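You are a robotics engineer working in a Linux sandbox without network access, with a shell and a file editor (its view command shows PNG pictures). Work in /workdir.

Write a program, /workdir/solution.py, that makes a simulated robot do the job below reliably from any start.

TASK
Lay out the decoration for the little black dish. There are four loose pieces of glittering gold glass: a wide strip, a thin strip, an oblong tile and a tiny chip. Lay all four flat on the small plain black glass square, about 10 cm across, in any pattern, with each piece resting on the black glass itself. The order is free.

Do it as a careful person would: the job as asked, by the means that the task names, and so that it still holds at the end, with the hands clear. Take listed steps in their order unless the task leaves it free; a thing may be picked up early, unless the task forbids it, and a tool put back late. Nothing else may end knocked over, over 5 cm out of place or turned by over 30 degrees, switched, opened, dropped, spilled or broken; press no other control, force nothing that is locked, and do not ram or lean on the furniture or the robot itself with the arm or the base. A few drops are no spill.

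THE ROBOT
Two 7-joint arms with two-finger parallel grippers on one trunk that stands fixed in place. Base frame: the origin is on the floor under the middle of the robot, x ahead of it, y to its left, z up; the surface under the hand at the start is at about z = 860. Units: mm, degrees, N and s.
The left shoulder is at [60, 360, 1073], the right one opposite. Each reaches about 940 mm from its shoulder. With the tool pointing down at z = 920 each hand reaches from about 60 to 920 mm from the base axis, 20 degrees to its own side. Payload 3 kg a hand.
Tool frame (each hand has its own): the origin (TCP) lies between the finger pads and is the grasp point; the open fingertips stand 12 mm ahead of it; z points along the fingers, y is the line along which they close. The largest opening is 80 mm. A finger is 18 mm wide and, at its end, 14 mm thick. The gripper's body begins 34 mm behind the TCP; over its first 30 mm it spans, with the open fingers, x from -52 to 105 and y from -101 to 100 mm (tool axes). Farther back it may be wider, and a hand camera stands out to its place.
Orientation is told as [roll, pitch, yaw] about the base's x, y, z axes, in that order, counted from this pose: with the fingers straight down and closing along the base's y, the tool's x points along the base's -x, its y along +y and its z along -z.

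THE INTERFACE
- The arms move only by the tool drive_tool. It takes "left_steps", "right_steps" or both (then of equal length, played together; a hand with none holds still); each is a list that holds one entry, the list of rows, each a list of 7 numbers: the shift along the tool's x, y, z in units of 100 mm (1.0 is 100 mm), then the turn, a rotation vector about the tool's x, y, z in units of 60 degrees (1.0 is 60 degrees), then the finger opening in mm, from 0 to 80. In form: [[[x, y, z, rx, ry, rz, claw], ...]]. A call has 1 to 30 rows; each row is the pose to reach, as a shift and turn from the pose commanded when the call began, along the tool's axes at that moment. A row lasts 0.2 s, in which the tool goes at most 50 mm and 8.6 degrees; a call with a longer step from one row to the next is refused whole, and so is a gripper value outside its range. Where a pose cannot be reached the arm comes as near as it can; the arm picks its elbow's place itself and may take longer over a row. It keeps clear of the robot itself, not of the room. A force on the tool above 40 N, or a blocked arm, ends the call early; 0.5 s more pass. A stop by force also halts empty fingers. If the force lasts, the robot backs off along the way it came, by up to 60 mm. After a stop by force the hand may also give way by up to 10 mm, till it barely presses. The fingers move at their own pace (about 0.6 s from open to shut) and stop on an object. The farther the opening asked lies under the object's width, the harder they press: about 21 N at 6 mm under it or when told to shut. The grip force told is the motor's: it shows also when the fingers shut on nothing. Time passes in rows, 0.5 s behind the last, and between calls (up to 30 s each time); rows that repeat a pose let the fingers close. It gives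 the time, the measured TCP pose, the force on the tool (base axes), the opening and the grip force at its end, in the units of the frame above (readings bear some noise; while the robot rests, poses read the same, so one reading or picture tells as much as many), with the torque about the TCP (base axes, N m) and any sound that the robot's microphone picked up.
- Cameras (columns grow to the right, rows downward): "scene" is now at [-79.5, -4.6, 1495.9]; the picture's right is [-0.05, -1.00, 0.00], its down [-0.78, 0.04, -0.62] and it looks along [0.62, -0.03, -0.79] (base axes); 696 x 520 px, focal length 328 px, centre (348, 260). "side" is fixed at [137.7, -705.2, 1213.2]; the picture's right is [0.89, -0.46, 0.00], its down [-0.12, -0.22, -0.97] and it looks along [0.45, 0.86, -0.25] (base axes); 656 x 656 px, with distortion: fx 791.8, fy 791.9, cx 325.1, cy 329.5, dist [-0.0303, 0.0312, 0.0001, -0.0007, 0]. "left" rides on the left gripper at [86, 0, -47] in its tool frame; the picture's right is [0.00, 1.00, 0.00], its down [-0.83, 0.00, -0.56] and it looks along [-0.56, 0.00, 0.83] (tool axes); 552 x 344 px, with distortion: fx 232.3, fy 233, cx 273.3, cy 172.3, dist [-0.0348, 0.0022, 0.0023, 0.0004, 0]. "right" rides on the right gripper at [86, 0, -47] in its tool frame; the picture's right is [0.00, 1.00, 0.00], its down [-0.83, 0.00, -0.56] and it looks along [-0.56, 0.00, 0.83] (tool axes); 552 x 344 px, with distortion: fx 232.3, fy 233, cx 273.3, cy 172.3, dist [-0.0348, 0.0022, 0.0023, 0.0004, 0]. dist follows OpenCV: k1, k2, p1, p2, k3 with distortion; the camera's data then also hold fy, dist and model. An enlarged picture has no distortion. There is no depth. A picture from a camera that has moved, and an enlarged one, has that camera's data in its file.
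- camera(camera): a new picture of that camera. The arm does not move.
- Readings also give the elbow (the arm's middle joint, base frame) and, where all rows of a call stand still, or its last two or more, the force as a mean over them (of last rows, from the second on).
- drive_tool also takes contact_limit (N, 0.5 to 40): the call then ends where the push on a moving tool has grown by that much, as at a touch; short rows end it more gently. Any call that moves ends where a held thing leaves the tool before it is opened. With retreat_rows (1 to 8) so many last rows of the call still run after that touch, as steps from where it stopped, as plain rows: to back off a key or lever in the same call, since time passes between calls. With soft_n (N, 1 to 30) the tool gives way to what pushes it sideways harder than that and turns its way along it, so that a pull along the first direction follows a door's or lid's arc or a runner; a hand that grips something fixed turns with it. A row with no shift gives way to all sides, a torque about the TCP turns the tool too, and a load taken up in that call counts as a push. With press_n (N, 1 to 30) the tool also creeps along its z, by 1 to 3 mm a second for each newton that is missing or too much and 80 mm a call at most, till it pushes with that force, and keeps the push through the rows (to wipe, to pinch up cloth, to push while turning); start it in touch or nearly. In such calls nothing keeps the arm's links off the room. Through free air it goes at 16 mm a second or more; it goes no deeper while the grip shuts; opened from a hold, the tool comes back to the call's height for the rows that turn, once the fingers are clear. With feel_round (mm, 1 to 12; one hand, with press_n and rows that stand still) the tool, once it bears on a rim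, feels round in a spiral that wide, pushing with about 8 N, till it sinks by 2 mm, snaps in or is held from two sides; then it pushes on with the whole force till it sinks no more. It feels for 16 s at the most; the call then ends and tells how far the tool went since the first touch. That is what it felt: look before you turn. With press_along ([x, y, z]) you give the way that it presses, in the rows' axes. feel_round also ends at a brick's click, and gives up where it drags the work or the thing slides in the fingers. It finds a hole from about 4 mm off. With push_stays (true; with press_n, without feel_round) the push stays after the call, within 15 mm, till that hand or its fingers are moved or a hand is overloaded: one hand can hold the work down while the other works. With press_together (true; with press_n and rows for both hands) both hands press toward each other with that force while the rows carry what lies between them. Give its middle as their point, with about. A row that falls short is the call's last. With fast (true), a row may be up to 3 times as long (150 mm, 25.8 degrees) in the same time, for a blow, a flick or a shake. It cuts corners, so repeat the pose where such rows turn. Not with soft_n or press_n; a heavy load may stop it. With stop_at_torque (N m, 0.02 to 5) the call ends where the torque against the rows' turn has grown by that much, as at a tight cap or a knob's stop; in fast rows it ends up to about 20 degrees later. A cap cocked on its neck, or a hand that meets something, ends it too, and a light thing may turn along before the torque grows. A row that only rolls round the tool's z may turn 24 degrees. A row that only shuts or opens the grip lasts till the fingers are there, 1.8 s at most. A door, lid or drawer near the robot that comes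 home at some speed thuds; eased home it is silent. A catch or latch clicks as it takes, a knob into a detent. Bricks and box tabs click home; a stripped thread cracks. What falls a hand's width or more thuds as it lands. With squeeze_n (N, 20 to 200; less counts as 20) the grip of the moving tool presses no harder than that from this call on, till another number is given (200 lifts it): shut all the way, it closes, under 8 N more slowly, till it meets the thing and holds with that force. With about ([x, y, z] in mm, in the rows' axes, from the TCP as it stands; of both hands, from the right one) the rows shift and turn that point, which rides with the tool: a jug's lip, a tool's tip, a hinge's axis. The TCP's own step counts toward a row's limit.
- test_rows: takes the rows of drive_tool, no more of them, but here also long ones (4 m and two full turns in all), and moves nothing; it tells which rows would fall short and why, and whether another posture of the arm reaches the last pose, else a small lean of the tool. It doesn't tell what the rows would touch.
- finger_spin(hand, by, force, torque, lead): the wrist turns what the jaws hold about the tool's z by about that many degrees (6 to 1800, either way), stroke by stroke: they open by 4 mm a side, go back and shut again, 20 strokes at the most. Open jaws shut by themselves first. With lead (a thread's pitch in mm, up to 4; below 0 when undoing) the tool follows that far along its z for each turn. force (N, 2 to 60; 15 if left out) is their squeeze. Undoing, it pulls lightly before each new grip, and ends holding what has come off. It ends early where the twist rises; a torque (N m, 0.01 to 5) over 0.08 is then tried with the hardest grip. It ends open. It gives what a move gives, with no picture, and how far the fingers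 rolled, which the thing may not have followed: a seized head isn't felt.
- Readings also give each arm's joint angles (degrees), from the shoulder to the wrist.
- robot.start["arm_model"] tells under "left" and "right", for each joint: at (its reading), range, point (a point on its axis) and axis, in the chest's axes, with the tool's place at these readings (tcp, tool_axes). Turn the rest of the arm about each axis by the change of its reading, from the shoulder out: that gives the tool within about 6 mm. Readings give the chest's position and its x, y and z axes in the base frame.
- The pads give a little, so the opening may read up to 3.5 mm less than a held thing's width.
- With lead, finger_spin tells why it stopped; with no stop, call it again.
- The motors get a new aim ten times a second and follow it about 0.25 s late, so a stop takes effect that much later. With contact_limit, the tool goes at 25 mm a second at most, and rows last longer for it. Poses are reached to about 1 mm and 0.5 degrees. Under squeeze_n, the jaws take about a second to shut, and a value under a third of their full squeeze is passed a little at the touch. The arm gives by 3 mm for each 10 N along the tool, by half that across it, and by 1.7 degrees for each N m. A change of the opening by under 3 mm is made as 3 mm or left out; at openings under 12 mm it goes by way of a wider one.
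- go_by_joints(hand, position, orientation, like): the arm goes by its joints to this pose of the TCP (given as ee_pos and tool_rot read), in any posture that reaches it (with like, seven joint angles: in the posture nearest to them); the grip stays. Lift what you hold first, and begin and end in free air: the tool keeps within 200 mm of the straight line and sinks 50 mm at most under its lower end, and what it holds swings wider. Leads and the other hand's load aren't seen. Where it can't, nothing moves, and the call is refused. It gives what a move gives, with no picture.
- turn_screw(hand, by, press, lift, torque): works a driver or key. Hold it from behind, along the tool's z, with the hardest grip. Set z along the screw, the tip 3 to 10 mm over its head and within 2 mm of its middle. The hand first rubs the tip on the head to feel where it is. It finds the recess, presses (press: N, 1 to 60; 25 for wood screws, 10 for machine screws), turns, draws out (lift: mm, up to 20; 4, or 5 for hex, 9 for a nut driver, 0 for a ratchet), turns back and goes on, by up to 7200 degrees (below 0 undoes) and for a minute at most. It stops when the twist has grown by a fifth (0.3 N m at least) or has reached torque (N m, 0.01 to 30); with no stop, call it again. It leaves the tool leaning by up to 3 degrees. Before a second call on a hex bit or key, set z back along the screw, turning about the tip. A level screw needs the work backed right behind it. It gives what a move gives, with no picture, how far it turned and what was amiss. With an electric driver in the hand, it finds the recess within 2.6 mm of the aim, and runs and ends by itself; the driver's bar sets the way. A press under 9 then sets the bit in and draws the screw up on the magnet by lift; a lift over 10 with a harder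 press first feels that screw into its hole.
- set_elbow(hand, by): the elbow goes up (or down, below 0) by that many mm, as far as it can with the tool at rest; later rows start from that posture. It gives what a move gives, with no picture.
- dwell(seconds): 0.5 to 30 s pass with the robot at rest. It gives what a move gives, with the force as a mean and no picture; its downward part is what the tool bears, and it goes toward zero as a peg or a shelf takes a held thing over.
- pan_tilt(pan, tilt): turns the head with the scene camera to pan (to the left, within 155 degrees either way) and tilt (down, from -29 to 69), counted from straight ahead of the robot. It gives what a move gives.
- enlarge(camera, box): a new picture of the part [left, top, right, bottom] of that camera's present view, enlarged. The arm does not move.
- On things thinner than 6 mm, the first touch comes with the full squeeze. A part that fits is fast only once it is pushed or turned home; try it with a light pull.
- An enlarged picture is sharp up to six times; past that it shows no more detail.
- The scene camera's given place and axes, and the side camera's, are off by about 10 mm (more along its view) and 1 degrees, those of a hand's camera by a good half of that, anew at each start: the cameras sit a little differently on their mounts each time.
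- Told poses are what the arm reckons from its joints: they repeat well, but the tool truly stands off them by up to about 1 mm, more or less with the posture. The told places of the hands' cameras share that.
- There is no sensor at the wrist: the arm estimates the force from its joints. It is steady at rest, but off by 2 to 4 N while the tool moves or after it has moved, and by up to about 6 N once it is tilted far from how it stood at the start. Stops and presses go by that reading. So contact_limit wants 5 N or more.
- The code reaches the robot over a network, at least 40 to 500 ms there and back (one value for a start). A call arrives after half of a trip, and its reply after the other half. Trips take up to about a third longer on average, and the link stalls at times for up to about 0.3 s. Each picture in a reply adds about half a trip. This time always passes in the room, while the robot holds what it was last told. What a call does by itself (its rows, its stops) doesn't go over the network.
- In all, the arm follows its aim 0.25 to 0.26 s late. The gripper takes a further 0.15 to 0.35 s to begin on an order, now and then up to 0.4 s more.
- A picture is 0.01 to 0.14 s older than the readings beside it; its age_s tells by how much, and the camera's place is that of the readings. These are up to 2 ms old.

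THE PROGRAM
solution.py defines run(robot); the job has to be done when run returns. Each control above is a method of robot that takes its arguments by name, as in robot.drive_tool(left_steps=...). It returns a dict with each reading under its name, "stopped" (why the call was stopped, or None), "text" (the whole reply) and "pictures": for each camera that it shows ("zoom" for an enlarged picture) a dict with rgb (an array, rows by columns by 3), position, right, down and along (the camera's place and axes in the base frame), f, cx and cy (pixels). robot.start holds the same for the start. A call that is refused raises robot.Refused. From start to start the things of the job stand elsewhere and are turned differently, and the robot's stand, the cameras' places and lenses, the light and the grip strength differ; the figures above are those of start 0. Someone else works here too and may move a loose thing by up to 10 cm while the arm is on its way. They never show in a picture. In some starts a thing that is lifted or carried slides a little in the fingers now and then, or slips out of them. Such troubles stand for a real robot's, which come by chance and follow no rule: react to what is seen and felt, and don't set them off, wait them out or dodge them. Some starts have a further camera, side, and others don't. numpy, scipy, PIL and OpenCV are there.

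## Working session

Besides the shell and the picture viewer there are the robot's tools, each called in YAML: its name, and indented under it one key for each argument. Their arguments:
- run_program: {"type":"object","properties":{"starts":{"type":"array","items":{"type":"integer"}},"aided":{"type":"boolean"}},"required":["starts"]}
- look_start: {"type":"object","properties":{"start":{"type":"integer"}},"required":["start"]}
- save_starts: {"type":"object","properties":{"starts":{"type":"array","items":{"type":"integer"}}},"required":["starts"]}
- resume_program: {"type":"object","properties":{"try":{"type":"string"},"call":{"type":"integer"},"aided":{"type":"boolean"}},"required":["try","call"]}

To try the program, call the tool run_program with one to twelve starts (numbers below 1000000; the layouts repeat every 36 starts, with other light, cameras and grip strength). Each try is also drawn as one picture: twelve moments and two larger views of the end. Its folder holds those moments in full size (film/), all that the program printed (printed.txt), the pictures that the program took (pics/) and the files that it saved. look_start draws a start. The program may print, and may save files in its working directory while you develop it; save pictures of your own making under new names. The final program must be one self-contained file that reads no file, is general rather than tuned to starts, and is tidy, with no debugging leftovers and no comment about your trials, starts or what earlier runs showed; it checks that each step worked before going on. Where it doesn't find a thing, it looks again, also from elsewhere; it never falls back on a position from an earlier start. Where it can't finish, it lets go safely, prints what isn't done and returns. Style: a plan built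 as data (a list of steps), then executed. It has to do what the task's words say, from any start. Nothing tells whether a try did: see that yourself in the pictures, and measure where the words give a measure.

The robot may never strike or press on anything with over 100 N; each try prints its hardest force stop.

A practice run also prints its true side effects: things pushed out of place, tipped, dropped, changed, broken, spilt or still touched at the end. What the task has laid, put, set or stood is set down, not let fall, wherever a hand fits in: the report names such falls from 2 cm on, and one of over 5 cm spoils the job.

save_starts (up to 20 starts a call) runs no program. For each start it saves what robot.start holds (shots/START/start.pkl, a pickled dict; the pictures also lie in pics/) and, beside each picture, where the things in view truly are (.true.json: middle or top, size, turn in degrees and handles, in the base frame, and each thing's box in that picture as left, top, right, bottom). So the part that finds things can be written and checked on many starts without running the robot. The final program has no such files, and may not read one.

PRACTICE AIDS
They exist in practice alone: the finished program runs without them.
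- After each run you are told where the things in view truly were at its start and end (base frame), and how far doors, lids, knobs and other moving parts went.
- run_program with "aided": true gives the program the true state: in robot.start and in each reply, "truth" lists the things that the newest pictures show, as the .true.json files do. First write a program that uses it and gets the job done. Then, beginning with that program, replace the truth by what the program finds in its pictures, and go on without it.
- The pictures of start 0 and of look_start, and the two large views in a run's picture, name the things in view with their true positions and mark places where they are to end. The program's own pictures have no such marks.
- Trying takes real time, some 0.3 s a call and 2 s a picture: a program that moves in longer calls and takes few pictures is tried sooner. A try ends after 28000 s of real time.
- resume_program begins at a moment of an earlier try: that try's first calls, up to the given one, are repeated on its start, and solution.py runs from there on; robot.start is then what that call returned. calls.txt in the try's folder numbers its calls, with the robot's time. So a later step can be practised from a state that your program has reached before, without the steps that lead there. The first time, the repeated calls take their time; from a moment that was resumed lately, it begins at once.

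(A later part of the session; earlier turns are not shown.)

View /workdir/view/scenes0.png

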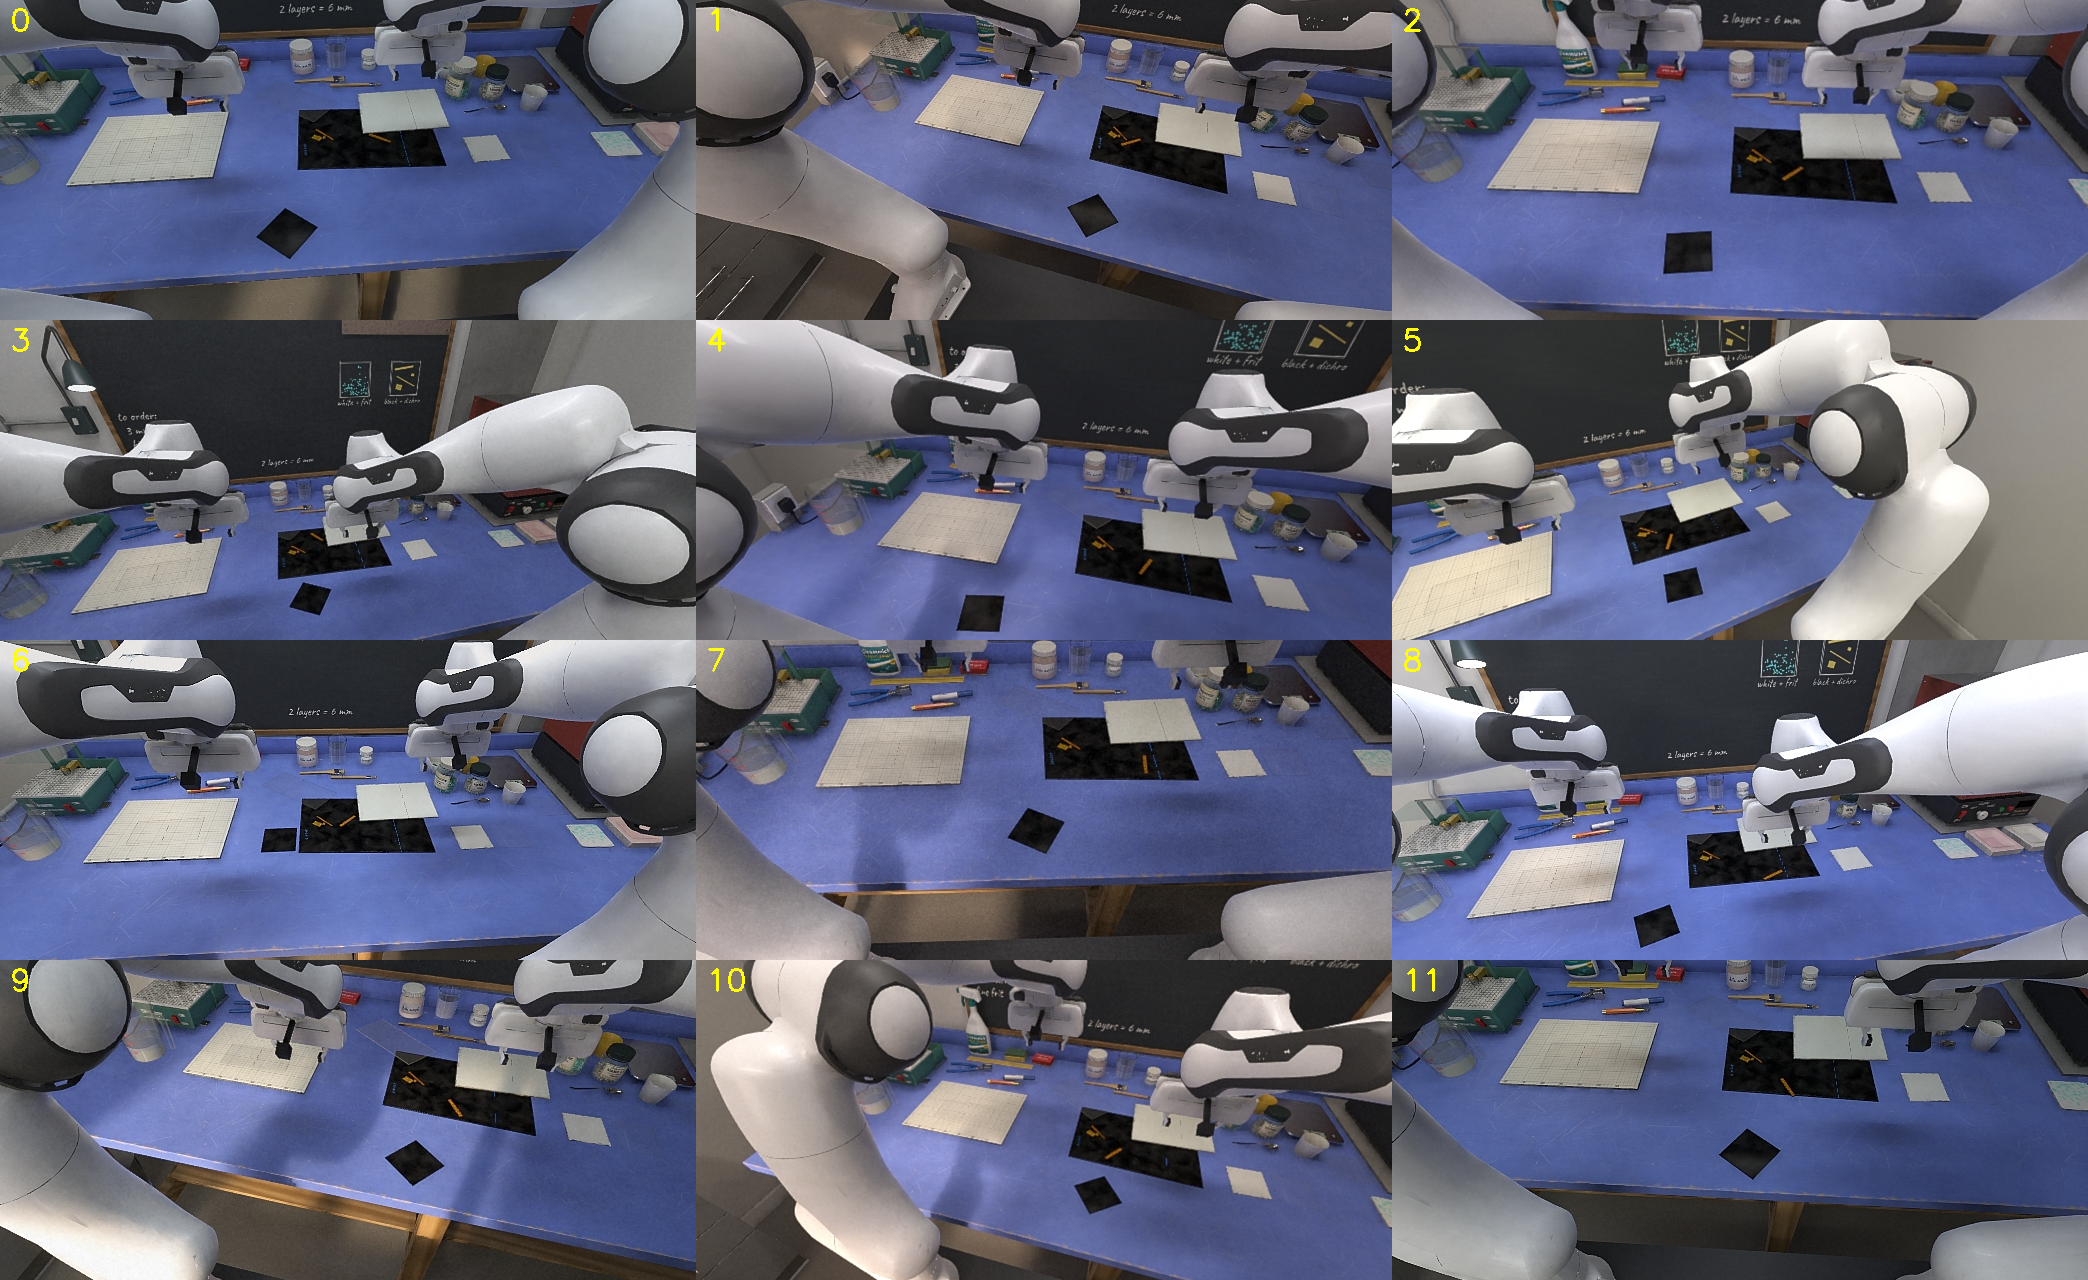

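View /workdir/view/scenes2.png

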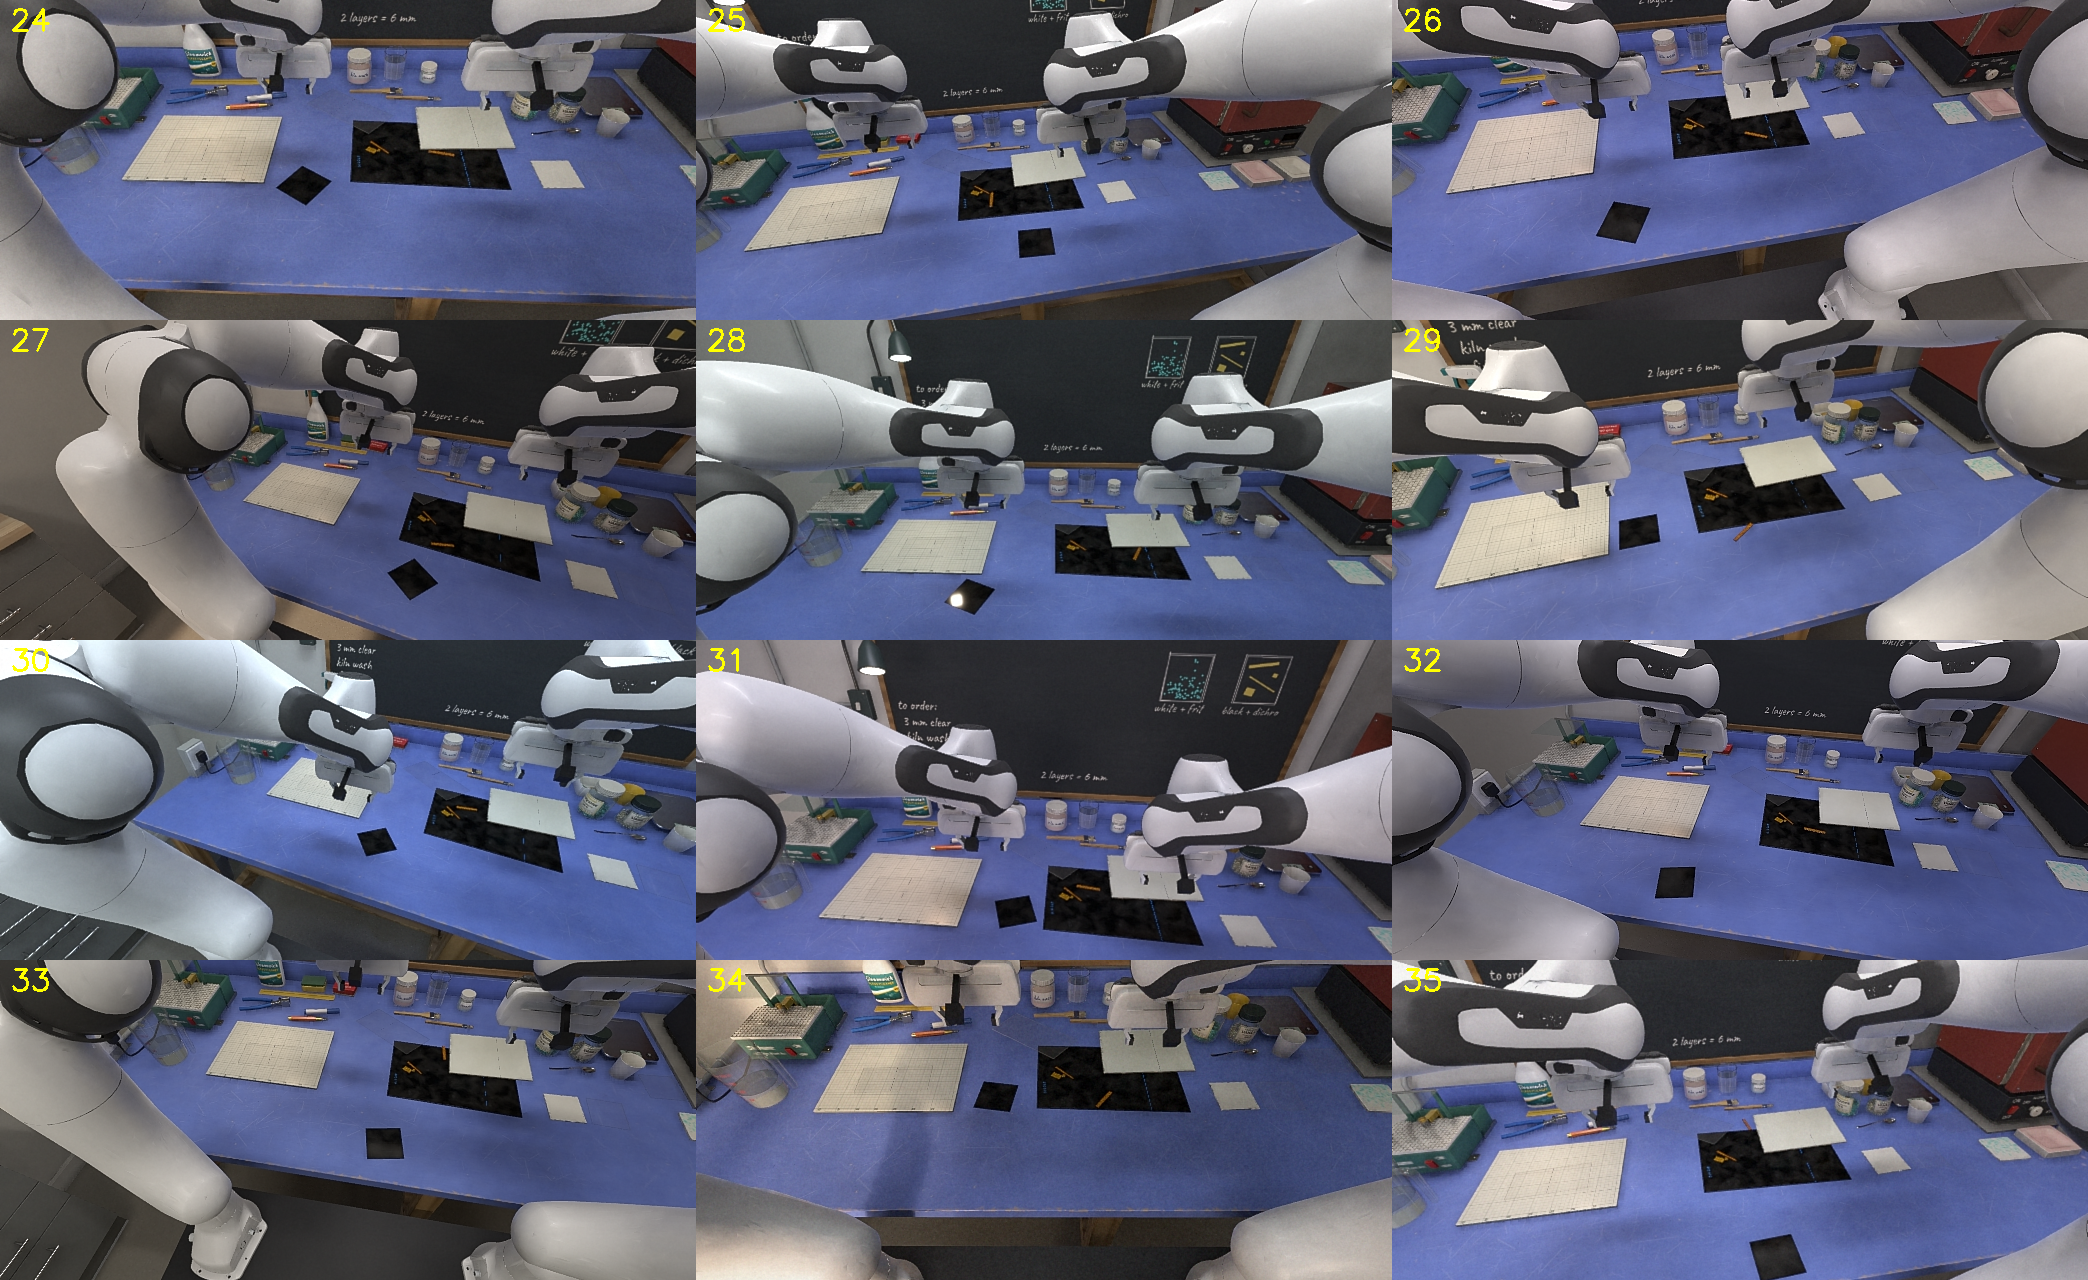

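```bash
cd /workdir; mkdir -p dev; cat > dev/base.py <<'E'
import numpy as np, cv2, pickle
from scipy.spatial.transform import Rotation as Rot
R0=np.diag([-1.,1,-1])
def rmat(rpy): return Rot.from_euler('xyz',rpy,degrees=True).as_matrix()@R0
class A:
    def __init__(s,robot,hand):
        s.r=robot;s.h=hand;s.last=robot.start;s.claw=80
        s.sync()
    def sync(s):
        s.p=np.array(s.last[s.h+'_ee_pos'],float);s.R=rmat(s.last[s.h+'_tool_rot'])
    def go(s,p,rpy=None,claw=None,step=40,hold=0,**kw):
        if claw is not None:s.claw=claw
        R=s.R if rpy is None else rmat(rpy)
        d=s.R.T@(np.array(p,float)-s.p); w=Rot.from_matrix(s.R.T@R).as_rotvec(degrees=True)
        n=int(max(1,np.ceil(np.linalg.norm(d)/step),np.ceil(np.linalg.norm(w)/8)))
        rows=[[*(d*k/n/100),*(w*k/n/60),s.claw] for k in list(range(1,n+1))+[n]*hold]
        rows=[[float(x) for x in r] for r in rows]
        s.last=s.r.drive_tool(**{s.h+'_steps':[rows]},**kw)
        s.p=np.array(p,float);s.R=R
        L=s.last;h=s.h
        print('go',np.round(p,1),rpy,s.claw,kw,'->',L['time'],L[h+'_ee_pos'],L[h+'_tool_rot'],'F',L[h+'_force'],'op',L[h+'_opening'],L[h+'_finger_force'],L['stopped'],list(L['pictures']))
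        if L['stopped']: s.sync()
        return L
E
cat dev/base.py > solution.py; cat >> solution.py <<'E'
def run(robot):
    a=A(robot,'right'); P={}
    print(robot.start.keys())
    L=a.go([640,-20,980],[0,0,0],20)
    print(L['text'])
    P['a']=robot.camera(camera='right')
    a.go([668,20,920],[0,0,0])
    P['b']=robot.camera(camera='right')
    P['c']=robot.enlarge(camera='right',box=[200,130,350,290])
    print(P['c']['text'])
    a.go([668,20,885],[0,0,0])
    P['d']=robot.enlarge(camera='right',box=[180,170,370,330])
    a.go([600,-40,900],[0,0,0])
    a.go([600,-40,882],[0,0,0])
    L=a.go([600,-40,868],[0,0,0],step=1,contact_limit=5)
    print(L['text'])
    print(robot.dwell(seconds=0.5)['text'])
    for k in range(5):
        a.go(a.p+[0,0,0.5],hold=2)
    a.go([600,-40,930],[0,0,0])
    a.go([400,111,930],[0,0,0])
    P['e']=robot.camera(camera='right')
    P['f']=robot.enlarge(camera='right',box=[180,170,370,330])
    print(robot.test_rows(right_steps=[[[-4.5,0,0.5,0,0,0,20]]])['text'])
    pickle.dump(P,open('P.pkl','wb'))
E
```

```text
(no output)
```

run_program:
  starts: [0]
  aided: true

```text
start 0: the program ran to its end; ended at 21 s after 21 calls; force stops 0; side effects: none; picture: runs/003_start0/film.png
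truly, at the start (base frame, mm): wide dichroic glass strip middle [647.0, -143.0, 864.0], turned 57.0 degrees; black glass square middle [347.0, 111.0, 861.0], turned 51.0 degrees; thin dichroic glass strip middle [675.0, 15.0, 864.0], turned 45.0 degrees; dichroic glass tile middle [663.0, 37.0, 864.0], turned -123.0 degrees; small dichroic glass chip middle [663.0, 17.0, 864.0], turned 166.0 degrees; big black glass sheet middle [664.0, -107.0, 861.0], turned -90.0 degrees; big white glass sheet middle [776.0, -229.0, 864.0], turned -90.0 degrees; white glass square middle [585.0, -435.0, 861.0], turned -88.0 degrees; turquoise frit jar lid middle [850.0, -425.0, 965.0], turned -152.0 degrees; clear glass strip middle [650.0, 495.0, 869.0], turned -87.0 degrees; turquoise frit jar middle [850.0, -425.0, 915.0], turned -152.0 degrees; gridded cutting board middle [670.0, 495.0, 864.0], turned -90.0 degrees; narrow glue brush middle [925.0, -99.0, 864.0], turned -92.0 degrees; teaspoon middle [755.0, -490.0, 867.0], turned -87.0 degrees; vanilla frit jar lid middle [835.0, -530.0, 945.0], turned -85.0 degrees; clear glass square middle [585.0, -555.0, 861.0], turned -93.0 degrees
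truly, at the end (base frame, mm): wide dichroic glass strip middle [647.0, -143.0, 864.0], turned 57.0 degrees; black glass square middle [347.0, 111.0, 861.0], turned 51.0 degrees; thin dichroic glass strip middle [675.0, 15.0, 864.0], turned 45.0 degrees; dichroic glass tile middle [663.0, 37.0, 864.0], turned -123.0 degrees; small dichroic glass chip middle [663.0, 17.0, 864.0], turned 166.0 degrees; clear glass strip middle [650.0, 495.0, 869.0], turned -87.0 degrees; gridded cutting board middle [670.0, 495.0, 864.0], turned -90.0 degrees; big black glass sheet middle [664.0, -107.0, 861.0], turned -90.0 degrees; long clear glass sheet middle [859.0, 107.0, 864.0], turned 53.0 degrees; glass scoring wheel middle [864.0, 420.0, 868.0], turned -82.0 degrees
e: 0.1
left_joint angles: [6.1, -12.5, 5.2, 130.9, 1.3, 61.6, 10.5]
left_elbow: [70.9, 350.9, 1399.0]
right_ee_pos: [600.1, -39.7, 875.2]
right_tool_rot: [-0.1, 0.1, -0.2]
right_force: [1.2, 0.1, 1.7]
right_ft_torque: [-0.03, 0.17, 0.23]
right_opening: 19.6
right_finger_force: 0.1
right_joint angles: [21.8, 28.6, 9.4, 109.6, -6.8, 42.5, 35.2]
right_elbow: [261.9, -265.0, 1311.0]
right joints allow a turn about the tool's z of: [120.0, -270.0]
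chest position: [0.0, 0.0, 1073.0]
chest axes: [[1.0, 0.0, 0.0], [0.0, 1.0, 0.0], [0.0, 0.0, 1.0]]
head pan, tilt: [-3.1, 51.8]
stopped in row 10 (right hand): the force on the tool changed by as much as was asked; the commanded pose now lies on the row's line, as far along as the tool got
time: 11.0
left_ee_pos: [527.6, 264.2, 1082.0]
left_tool_rot: [0.0, 0.0, 0.0]
left_force: [-0.1, 1.6, -0.7]
left_mean force: [-0.05, 1.41, -0.82]
left_ft_torque: [-0.16, -0.07, 0.13]
left_opening: 79.9
left_finger_force: 0.0
left_joint angles: [6.1, -12.5, 5.2, 130.9, 1.3, 61.6, 10.5]
left_elbow: [70.9, 350.9, 1399.0]
right_ee_pos: [600.1, -39.6, 875.2]
right_tool_rot: [-0.1, 0.1, -0.2]
right_force: [1.0, 0.1, 1.6]
right_mean force: [1.07, 0.1, 1.66]
right_ft_torque: [-0.02, 0.16, 0.23]
right_opening: 19.8
right_finger_force: 0.1
right_joint angles: [21.8, 28.6, 9.4, 109.6, -6.8, 42.5, 35.3]
right_elbow: [261.9, -265.0, 1311.0]
chest position: [0.0, 0.0, 1073.0]
chest axes: [[1.0, 0.0, 0.0], [0.0, 1.0, 0.0], [0.0, 0.0, 1.0]]
head pan, tilt: [-3.1, 51.8]
go [600.1 -39.7 875.7] None 20 {} -> 12.2 [600.1, -39.6, 875.2] [-0.1, 0.1, -0.2] F [1.0, 0.3, 1.5] op 19.8 0.0 None []
go [600.1 -39.7 876.2] None 20 {} -> 13.4 [600.1, -39.4, 876.3] [-0.1, 0.1, -0.2] F [-0.3, -0.4, 0.0] op 19.8 0.1 None []
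go [600.1 -39.7 876.7] None 20 {} -> 14.6 [600.1, -39.4, 876.2] [-0.1, 0.1, -0.2] F [-0.3, -0.4, 0.2] op 19.8 0.0 None []
go [600.1 -39.7 877.2] None 20 {} -> 15.8 [600.1, -39.5, 877.3] [-0.1, 0.1, -0.2] F [-0.3, 0.5, 0.2] op 19.8 0.1 None []
go [600.1 -39.7 877.7] None 20 {} -> 17.1 [600.1, -39.5, 877.2] [-0.1, 0.1, -0.2] F [-0.4, 0.4, 0.2] op 19.8 0.0 None []
go [600 -40 930] [0, 0, 0] 20 {} -> 18.1 [599.7, -40.2, 929.2] [-0.1, -0.1, 0.3] F [-0.4, -0.9, -0.4] op 19.8 0.1 None []
go [400 111 930] [0, 0, 0] 20 {} -> 20.1 [399.4, 109.7, 929.9] [-0.2, -0.2, 0.2] F [1.2, 0.0, -0.4] op 19.8 0.0 None []
right hand would fall short: row 1 (row 1: the arm is stretched; short by 135.0 mm and 0.0 degrees; no clear posture reaches the last pose from here)
```

```bash
cd /workdir; ls -R runs/003_start0; cat runs/003_start0/calls.txt; grep -E "^go|dict_keys" runs/003_start0/printed.txt; grep -n -B2 -A6 -i "zoom\|enlarg" runs/003_start0/printed.txt | head -40; cat runs/003_start0/pics/*zoom.json
```

```text
runs/003_start0:
P.pkl
calls.txt
film
film.png
pics
printed.txt
solution.py

runs/003_start0/film:
00_0s.png
01_0s.png
02_5s.png
03_5s.png
04_5s.png
05_11s.png
06_11s.png
07_17s.png
08_17s.png
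09_17s.png
10_21s.png
11_21s.png

runs/003_start0/pics:
000_left.json
000_left.png
000_right.json
000_right.png
000_scene.json
000_scene.png
000_side.json
000_side.png
002_right.json
002_right.png
004_right.json
004_right.png
005_zoom.json
005_zoom.png
007_zoom.json
007_zoom.png
022_right.json
022_right.png
023_zoom.json
023_zoom.png
1 2.3 s drive_tool
2 2.4 s camera
3 3.6 s drive_tool
4 3.8 s camera
5 4.0 s enlarge
6 5.0 s drive_tool
7 5.1 s enlarge
8 6.4 s drive_tool
9 7.2 s drive_tool
10 9.8 s drive_tool
11 11.0 s dwell
12 12.2 s drive_tool
13 13.4 s drive_tool
14 14.6 s drive_tool
15 15.8 s drive_tool
16 17.1 s drive_tool
17 18.1 s drive_tool
18 20.1 s drive_tool
19 20.2 s camera
20 20.4 s enlarge
21 20.6 s test_rows
dict_keys(['stopped', 'text', 'time', 'left_ee_pos', 'left_tool_rot', 'left_force', 'left_ft_torque', 'left_opening', 'left_finger_force', 'left_joint angles', 'left_elbow', 'right_ee_pos', 'right_tool_rot', 'right_force', 'right_ft_torque', 'right_opening', 'right_finger_force', 'right_joint angles', 'right_elbow', 'chest position', 'chest axes', 'head pan, tilt', 'truth', 'pictures', 'arm_model'])
go [640 -20 980] [0, 0, 0] 20 {} -> 2.3 [639.9, -20.2, 979.9] [-0.2, 0.1, -0.2] F [0.1, 0.2, 1.1] op 19.8 0.0 None []
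go [668  20 920] [0, 0, 0] 20 {} -> 3.6 [668.5, 20.3, 919.4] [-0.2, 0.2, -0.1] F [-0.1, -1.1, 0.6] op 19.8 0.0 None []
go [668  20 885] [0, 0, 0] 20 {} -> 5.0 [667.9, 20.5, 884.9] [-0.1, 0.1, -0.1] F [0.0, -0.1, -0.3] op 19.8 0.0 None []
go [600 -40 900] [0, 0, 0] 20 {} -> 6.4 [599.8, -40.5, 899.7] [0.0, 0.0, -0.2] F [0.5, -0.6, -0.9] op 19.8 0.0 None []
go [600 -40 882] [0, 0, 0] 20 {} -> 7.2 [600.2, -39.6, 882.4] [-0.1, 0.1, -0.1] F [2.0, -0.2, 0.2] op 19.8 0.1 None []
go [600 -40 868] [0, 0, 0] 20 {'contact_limit': 5} -> 9.8 [600.1, -39.7, 875.2] [-0.1, 0.1, -0.2] F [1.2, 0.1, 1.7] op 19.6 0.1 stopped in row 10 (right hand): the force on the tool changed by as much as was asked; the commanded pose now lies on the row's line, as far along as the tool got []
go [600.1 -39.7 875.7] None 20 {} -> 12.2 [600.1, -39.6, 875.2] [-0.1, 0.1, -0.2] F [1.0, 0.3, 1.5] op 19.8 0.0 None []
go [600.1 -39.7 876.2] None 20 {} -> 13.4 [600.1, -39.4, 876.3] [-0.1, 0.1, -0.2] F [-0.3, -0.4, 0.0] op 19.8 0.1 None []
go [600.1 -39.7 876.7] None 20 {} -> 14.6 [600.1, -39.4, 876.2] [-0.1, 0.1, -0.2] F [-0.3, -0.4, 0.2] op 19.8 0.0 None []
go [600.1 -39.7 877.2] None 20 {} -> 15.8 [600.1, -39.5, 877.3] [-0.1, 0.1, -0.2] F [-0.3, 0.5, 0.2] op 19.8 0.1 None []
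go [600.1 -39.7 877.7] None 20 {} -> 17.1 [600.1, -39.5, 877.2] [-0.1, 0.1, -0.2] F [-0.4, 0.4, 0.2] op 19.8 0.0 None []
go [600 -40 930] [0, 0, 0] 20 {} -> 18.1 [599.7, -40.2, 929.2] [-0.1, -0.1, 0.3] F [-0.4, -0.9, -0.4] op 19.8 0.1 None []
go [400 111 930] [0, 0, 0] 20 {} -> 20.1 [399.4, 109.7, 929.9] [-0.2, -0.2, 0.2] F [1.2, 0.0, -0.4] op 19.8 0.0 None []
{"position": [582.2, 21.3, 967.5], "right": [0.0014, 1.0, -0.0035], "down": [0.8285, 0.0008, 0.56], "along": [0.56, -0.0037, -0.8285], "f": 500.7, "cx": 272.3, "cy": 91.4, "age_s": 0.048}{"position": [581.8, 21.3, 933.2], "right": [0.0022, 1.0, -0.0035], "down": [0.8284, 0.0001, 0.5603], "along": [0.5603, -0.004, -0.8284], "f": 496.3, "cx": 272.4, "cy": 5.0, "age_s": 0.046}{"position": [312.8, 110.4, 977.4], "right": [-0.0059, 1.0, -0.0025], "down": [0.8267, 0.0063, 0.5625], "along": [0.5625, 0.0012, -0.8268], "f": 496.3, "cx": 272.4, "cy": 5.0, "age_s": 0.032}
```

View /workdir/runs/003_start0/pics/004_right.png

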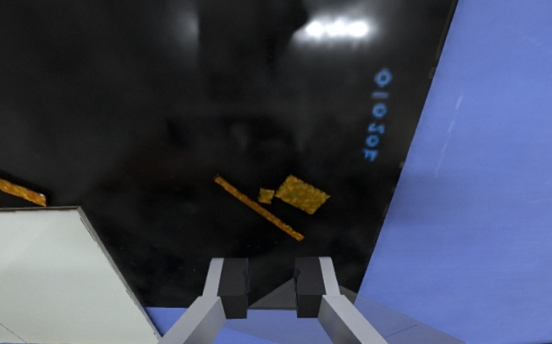

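View /workdir/runs/003_start0/pics/005_zoom.png

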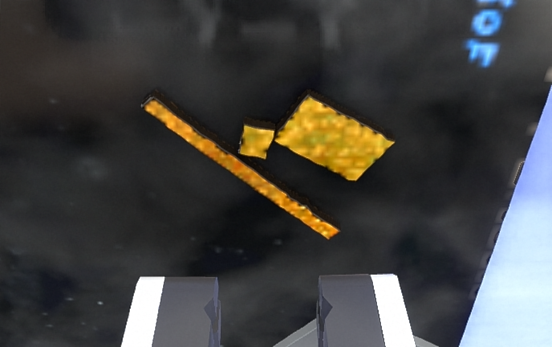

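View /workdir/runs/003_start0/pics/007_zoom.png

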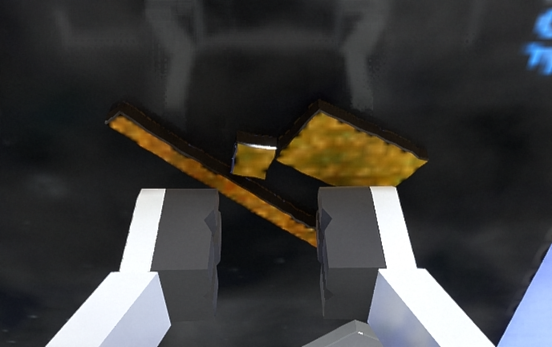

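View /workdir/runs/003_start0/pics/022_right.png

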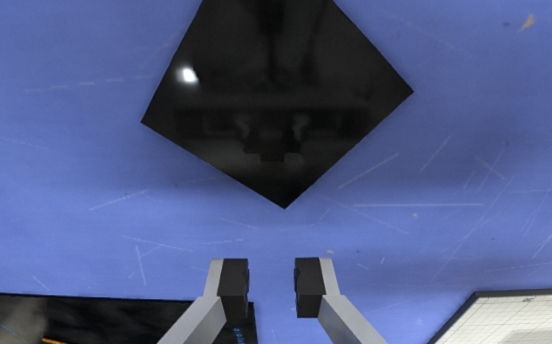

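View /workdir/runs/003_start0/pics/023_zoom.png

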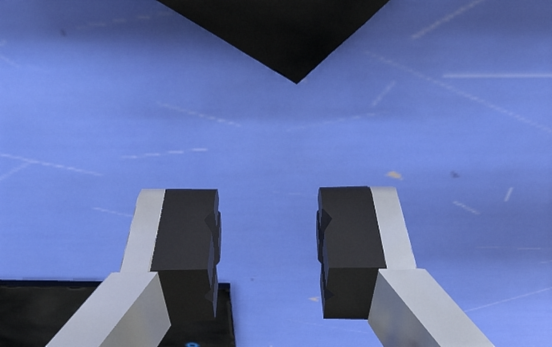

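```bash
cd /workdir; python3 - <<'E'
import pickle,numpy as np
from scipy.spatial.transform import Rotation as Rot
R0=np.diag([-1.,1,-1])
for s in range(0,36,3):
    d=pickle.load(open(f'shots/{s}/start.pkl','rb'))
    o=[]
    for h in ('left','right'):
        p=d['pictures'][h]
        o.append((np.round(R0.T@(p['position']-d[h+'_ee_pos']),0),np.round(R0.T@p['along'],2),p['f'],p['cx'],p['cy'],p['rgb'].shape[:2]))
    sc=d['pictures']['scene']
    print(s,o[0],o[1][0],o[1][2],'|',sc['position'],sc['f'],sc['rgb'].shape[:2],d['head pan, tilt'])
E
cat dev/base.py > solution.py; cat >> solution.py <<'E'
def run(robot):
    a=A(robot,'right'); P={}
    l=A(robot,'left'); l.go([400,480,1130],[0,0,0])
    T={t['name']:t for t in robot.start['truth']}
    sq=T['black glass square']; c=np.array(sq['centre'][:2]); th=sq['yaw']%90
    def shot(n,box=None):
        r=robot.camera(camera='right') if box is None else robot.enlarge(camera='right',box=box)
        P[n]=r; return r
    def u(d): return np.array([np.cos(np.radians(d)),np.sin(np.radians(d))])
    for k,(yaw,back,z) in enumerate([(0,40,980),(-50,10,950),(50,50,1000),(120,20,950)]):
        a.go([*(c+back*u(yaw)),z],[0,0,yaw],60,hold=1); shot(f'sq{k}')
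    jobs=[('wide dichroic glass strip',0,10,(0,-30),0),('thin dichroic glass strip',-26,5,(-26,32),0),('dichroic glass tile',-5,18,(-22,0),90),('small dichroic glass chip',0,8,(25,0),90)]
    for i,(n,s,w,slot,turn) in enumerate(jobs):
        t=T[n]; g=np.array(t['centre'][:2])+s*u(t['yaw']); yaw=(t['yaw']+60)%180-60
        a.go([*(g+45*u(yaw)),950],[0,0,yaw],w+9,hold=1); shot(f'top{i}',[138,0,414,172])
        a.go([*g,890],[0,0,yaw],hold=1); shot(f'hover{i}',[150,140,400,296])
        a.go([*g,879],[0,0,yaw])
        a.go([*g,870],step=1,contact_limit=5)
        a.R=rmat([0,0,yaw])
        if i%2: a.go(a.p+[0,0,1],hold=1)
        a.go(a.p,claw=0,hold=3)
        shot(f'grip{i}',[180,190,370,310])
        a.go(a.p+[0,0,12],step=4,hold=1)
        shot(f'lift{i}',[150,140,400,296])
        q=c+slot[0]*u(th)+slot[1]*u(th+90); y2=th+turn
        a.go([*q,887],[0,0,y2],step=25,hold=1)
        shot(f'over{i}')
        a.go([*q,879],[0,0,y2])
        a.go([*q,870],step=1,contact_limit=5)
        a.R=rmat([0,0,y2])
        a.go(a.p,claw=w+9,hold=3)
        a.go(a.p+[0,0,30],step=10)
        shot(f'put{i}')
    a.go([*(c+40*u(th)),950],[0,0,th],80,hold=1); shot('end')
    pickle.dump(P,open('P.pkl','wb'))
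E
```

```text
0 (array([ 85.,   0., -48.]), array([-0.56, -0.  ,  0.83]), 232.3, 273.3, 172.3, (344, 552)) [ 86.   1. -48.] 232.3 | [ -79.5   -4.6 1495.9] 327.9 (520, 696) [-3.1, 51.8]
3 (array([ 86.,   0., -48.]), array([-0.56, -0.  ,  0.83]), 232.3, 273.3, 172.3, (344, 552)) [ 86.   0. -48.] 232.3 | [ -66.9  -21.3 1520.7] 259.4 (520, 696) [-12.4, 36.5]
6 (array([ 87.,  -0., -46.]), array([-0.56, -0.  ,  0.83]), 232.3, 273.3, 172.3, (344, 552)) [ 85.   0. -48.] 232.3 | [ -71.8   -6.6 1507.1] 310.5 (520, 696) [-4.1, 44.5]
9 (array([ 86.,  -0., -48.]), array([-0.56, -0.  ,  0.83]), 232.3, 273.3, 172.3, (344, 552)) [ 88.   1. -46.] 232.3 | [ -80.3   19.5 1497.5] 357.0 (520, 696) [13.1, 50.7]
12 (array([ 86.,  -0., -48.]), array([-0.56, -0.  ,  0.83]), 232.3, 273.3, 172.3, (344, 552)) [ 86.   1. -48.] 232.3 | [ -80.2   -4.3 1494.8] 339.4 (520, 696) [-3.0, 52.5]
15 (array([ 86.,   0., -48.]), array([-0.56, -0.  ,  0.83]), 232.3, 273.3, 172.3, (344, 552)) [ 86.   0. -48.] 232.3 | [ -84.    22.6 1493.9] 352.4 (520, 696) [15.8, 53.1]
18 (array([ 86.,  -0., -48.]), array([-0.56,  0.  ,  0.83]), 232.3, 273.3, 172.3, (344, 552)) [ 85.   0. -48.] 232.3 | [ -69.1  -25.9 1518.5] 305.6 (520, 696) [-15.2, 37.7]
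21 (array([ 86.,   0., -48.]), array([-0.56,  0.  ,  0.83]), 232.3, 273.3, 172.3, (344, 552)) [ 85.  -0. -48.] 232.3 | [ -76.8   12.6 1500.5] 359.8 (520, 696) [8.2, 48.7]
24 (array([ 86.,  -0., -47.]), array([-0.56,  0.  ,  0.83]), 232.3, 273.3, 172.3, (344, 552)) [ 85.   1. -48.] 232.3 | [ -76.8    5.  1499.4] 351.1 (520, 696) [3.2, 49.5]
27 (array([ 86.,   0., -47.]), array([-0.56, -0.  ,  0.83]), 232.3, 273.3, 172.3, (344, 552)) [ 86.  -0. -48.] 232.3 | [ -76.2   33.1 1509.4] 263.7 (520, 696) [20.6, 43.1]
30 (array([ 86.,   0., -48.]), array([-0.56, -0.  ,  0.83]), 232.3, 273.3, 172.3, (344, 552)) [ 85.  -1. -48.] 232.3 | [ -79.7   31.9 1503.6] 273.0 (520, 696) [20.7, 46.8]
33 (array([ 86.,   0., -48.]), array([-0.56, -0.  ,  0.83]), 232.3, 273.3, 172.3, (344, 552)) [ 86.   1. -48.] 232.3 | [ -92.5   13.  1483. ] 269.6 (520, 696) [10.3, 61.2]
```

run_program:
  starts: [0]
  aided: true

```text
start 0: the program ran to its end; ended at 106 s after 81 calls; force stops 0; side effects: none; picture: runs/004_start0/film.png
truly, at the start (base frame, mm): wide dichroic glass strip middle [647.0, -143.0, 864.0], turned 57.0 degrees; black glass square middle [347.0, 111.0, 861.0], turned 51.0 degrees; thin dichroic glass strip middle [675.0, 15.0, 864.0], turned 45.0 degrees; dichroic glass tile middle [663.0, 37.0, 864.0], turned -123.0 degrees; small dichroic glass chip middle [663.0, 17.0, 864.0], turned 166.0 degrees; big black glass sheet middle [664.0, -107.0, 861.0], turned -90.0 degrees; big white glass sheet middle [776.0, -229.0, 864.0], turned -90.0 degrees; white glass square middle [585.0, -435.0, 861.0], turned -88.0 degrees; turquoise frit jar lid middle [850.0, -425.0, 965.0], turned -152.0 degrees; clear glass strip middle [650.0, 495.0, 869.0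], turned -87.0 degrees; turquoise frit jar middle [850.0, -425.0, 915.0], turned -152.0 degrees; gridded cutting board middle [670.0, 495.0, 864.0], turned -90.0 degrees; narrow glue brush middle [925.0, -99.0, 864.0], turned -92.0 degrees; teaspoon middle [755.0, -490.0, 867.0], turned -87.0 degrees; vanilla frit jar lid middle [835.0, -530.0, 945.0], turned -85.0 degrees; clear glass square middle [585.0, -555.0, 861.0], turned -93.0 degrees
truly, at the end (base frame, mm): wide dichroic glass strip middle [370.0, 92.0, 864.0], turned 51.0 degrees; black glass square middle [347.0, 111.0, 861.0], turned 51.0 degrees; thin dichroic glass strip middle [322.0, 132.0, 864.0], turned 51.0 degrees; dichroic glass tile middle [337.0, 91.0, 864.0], turned -38.0 degrees; small dichroic glass chip middle [363.0, 131.0, 864.0], turned -40.0 degrees; clear glass strip middle [650.0, 495.0, 869.0], turned -87.0 degrees; gridded cutting board middle [670.0, 495.0, 864.0], turned -90.0 degrees; big black glass sheet middle [664.0, -107.0, 861.0], turned -90.0 degrees; measuring jug middle [595.0, 815.0, 932.0], turned -90.0 degrees
[333.2  93.9 870. ] None 0 {'contact_limit': 5} -> 74.5 [332.8, 94.1, 875.3] [-0.1, -0.1, 141.1] F [-0.6, -0.5, 0.7] op 16.7 21.2 stopped in row 6 (right hand): the force on the tool changed by as much as was asked; the commanded pose now lies on the row's line, as far along as the tool got []
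go [332.8  94.1 875.3] None 27 {} -> 76.3 [332.8, 94.1, 875.3] [-0.1, -0.1, 141.1] F [-0.5, -0.5, 0.7] op 26.6 0.0 None []
go [332.8  94.1 905.3] None 27 {} -> 77.5 [333.3, 93.9, 905.1] [-0.1, -0.1, 141.1] F [0.2, -0.4, 0.6] op 26.8 0.0 None []
go [706.7   6.1 950. ] [0, 0, -14.0] 17 {} -> 82.5 [706.7, 6.0, 949.9] [0.0, 0.2, -14.0] F [1.0, 0.8, -0.3] op 16.7 0.1 None []
go [663.  17. 890.] [0, 0, -14.0] 17 {} -> 83.9 [663.3, 16.8, 890.2] [0.0, 0.1, -14.0] F [1.2, -0.4, -0.7] op 16.7 0.0 None []
go [663.  17. 879.] [0, 0, -14.0] 17 {} -> 84.9 [663.4, 16.7, 879.3] [0.0, 0.2, -13.9] F [0.6, -0.2, 0.8] op 16.7 0.1 None []
go [663.  17. 870.] None 17 {'contact_limit': 5} -> 87.1 [663.3, 16.9, 875.2] [0.0, 0.2, -13.9] F [1.4, -0.2, 0.2] op 16.7 0.0 stopped in row 8 (right hand): the force on the tool changed by as much as was asked; the commanded pose now lies on the row's line, as far along as the tool got []
go [663.3  16.9 876.2] None 17 {} -> 88.2 [663.3, 16.7, 876.2] [0.0, 0.2, -13.9] F [0.8, 0.4, 0.7] op 16.7 0.0 None []
go [663.3  16.9 876.2] None 0 {} -> 89.8 [663.3, 16.7, 876.2] [0.0, 0.2, -13.9] F [0.7, 0.3, 0.7] op 7.0 20.8 None []
go [663.3  16.9 888.2] None 0 {} -> 91.3 [663.2, 16.5, 887.8] [0.0, 0.2, -13.9] F [0.5, -1.6, 0.7] op 7.0 21.1 None []
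go [362.7 130.4 887. ] [0, 0, 141.0] 0 {} -> 96.4 [362.2, 130.5, 886.8] [0.1, 0.2, 140.8] F [1.3, -0.5, 1.3] op 7.0 20.9 None []
go [362.7 130.4 879. ] [0, 0, 141.0] 0 {} -> 97.4 [362.7, 130.4, 879.4] [0.0, 0.2, 140.7] F [-1.0, -0.4, 0.4] op 7.0 20.6 None []
go [362.7 130.4 870. ] None 0 {'contact_limit': 5} -> 99.4 [363.0, 130.5, 876.0] [0.1, 0.2, 140.8] F [-0.2, -2.3, -0.5] op 7.0 21.6 stopped in row 7 (right hand): the force on the tool changed by as much as was asked; the commanded pose now lies on the row's line, as far along as the tool got []
go [363.  130.5 876. ] None 17 {} -> 101.2 [363.0, 130.5, 876.0] [0.0, 0.2, 140.8] F [0.1, -2.3, -0.8] op 17.1 0.0 None []
go [363.  130.5 906. ] None 17 {} -> 102.4 [362.5, 130.0, 905.9] [0.0, 0.2, 140.8] F [1.1, -0.5, 0.4] op 17.1 0.1 None []
go [372.2 142.1 950. ] [0, 0, 51.0] 80 {} -> 105.8 [371.5, 141.9, 949.7] [-0.1, 0.0, 50.9] F [1.1, -0.6, 0.4] op 79.9 0.1 None []
```

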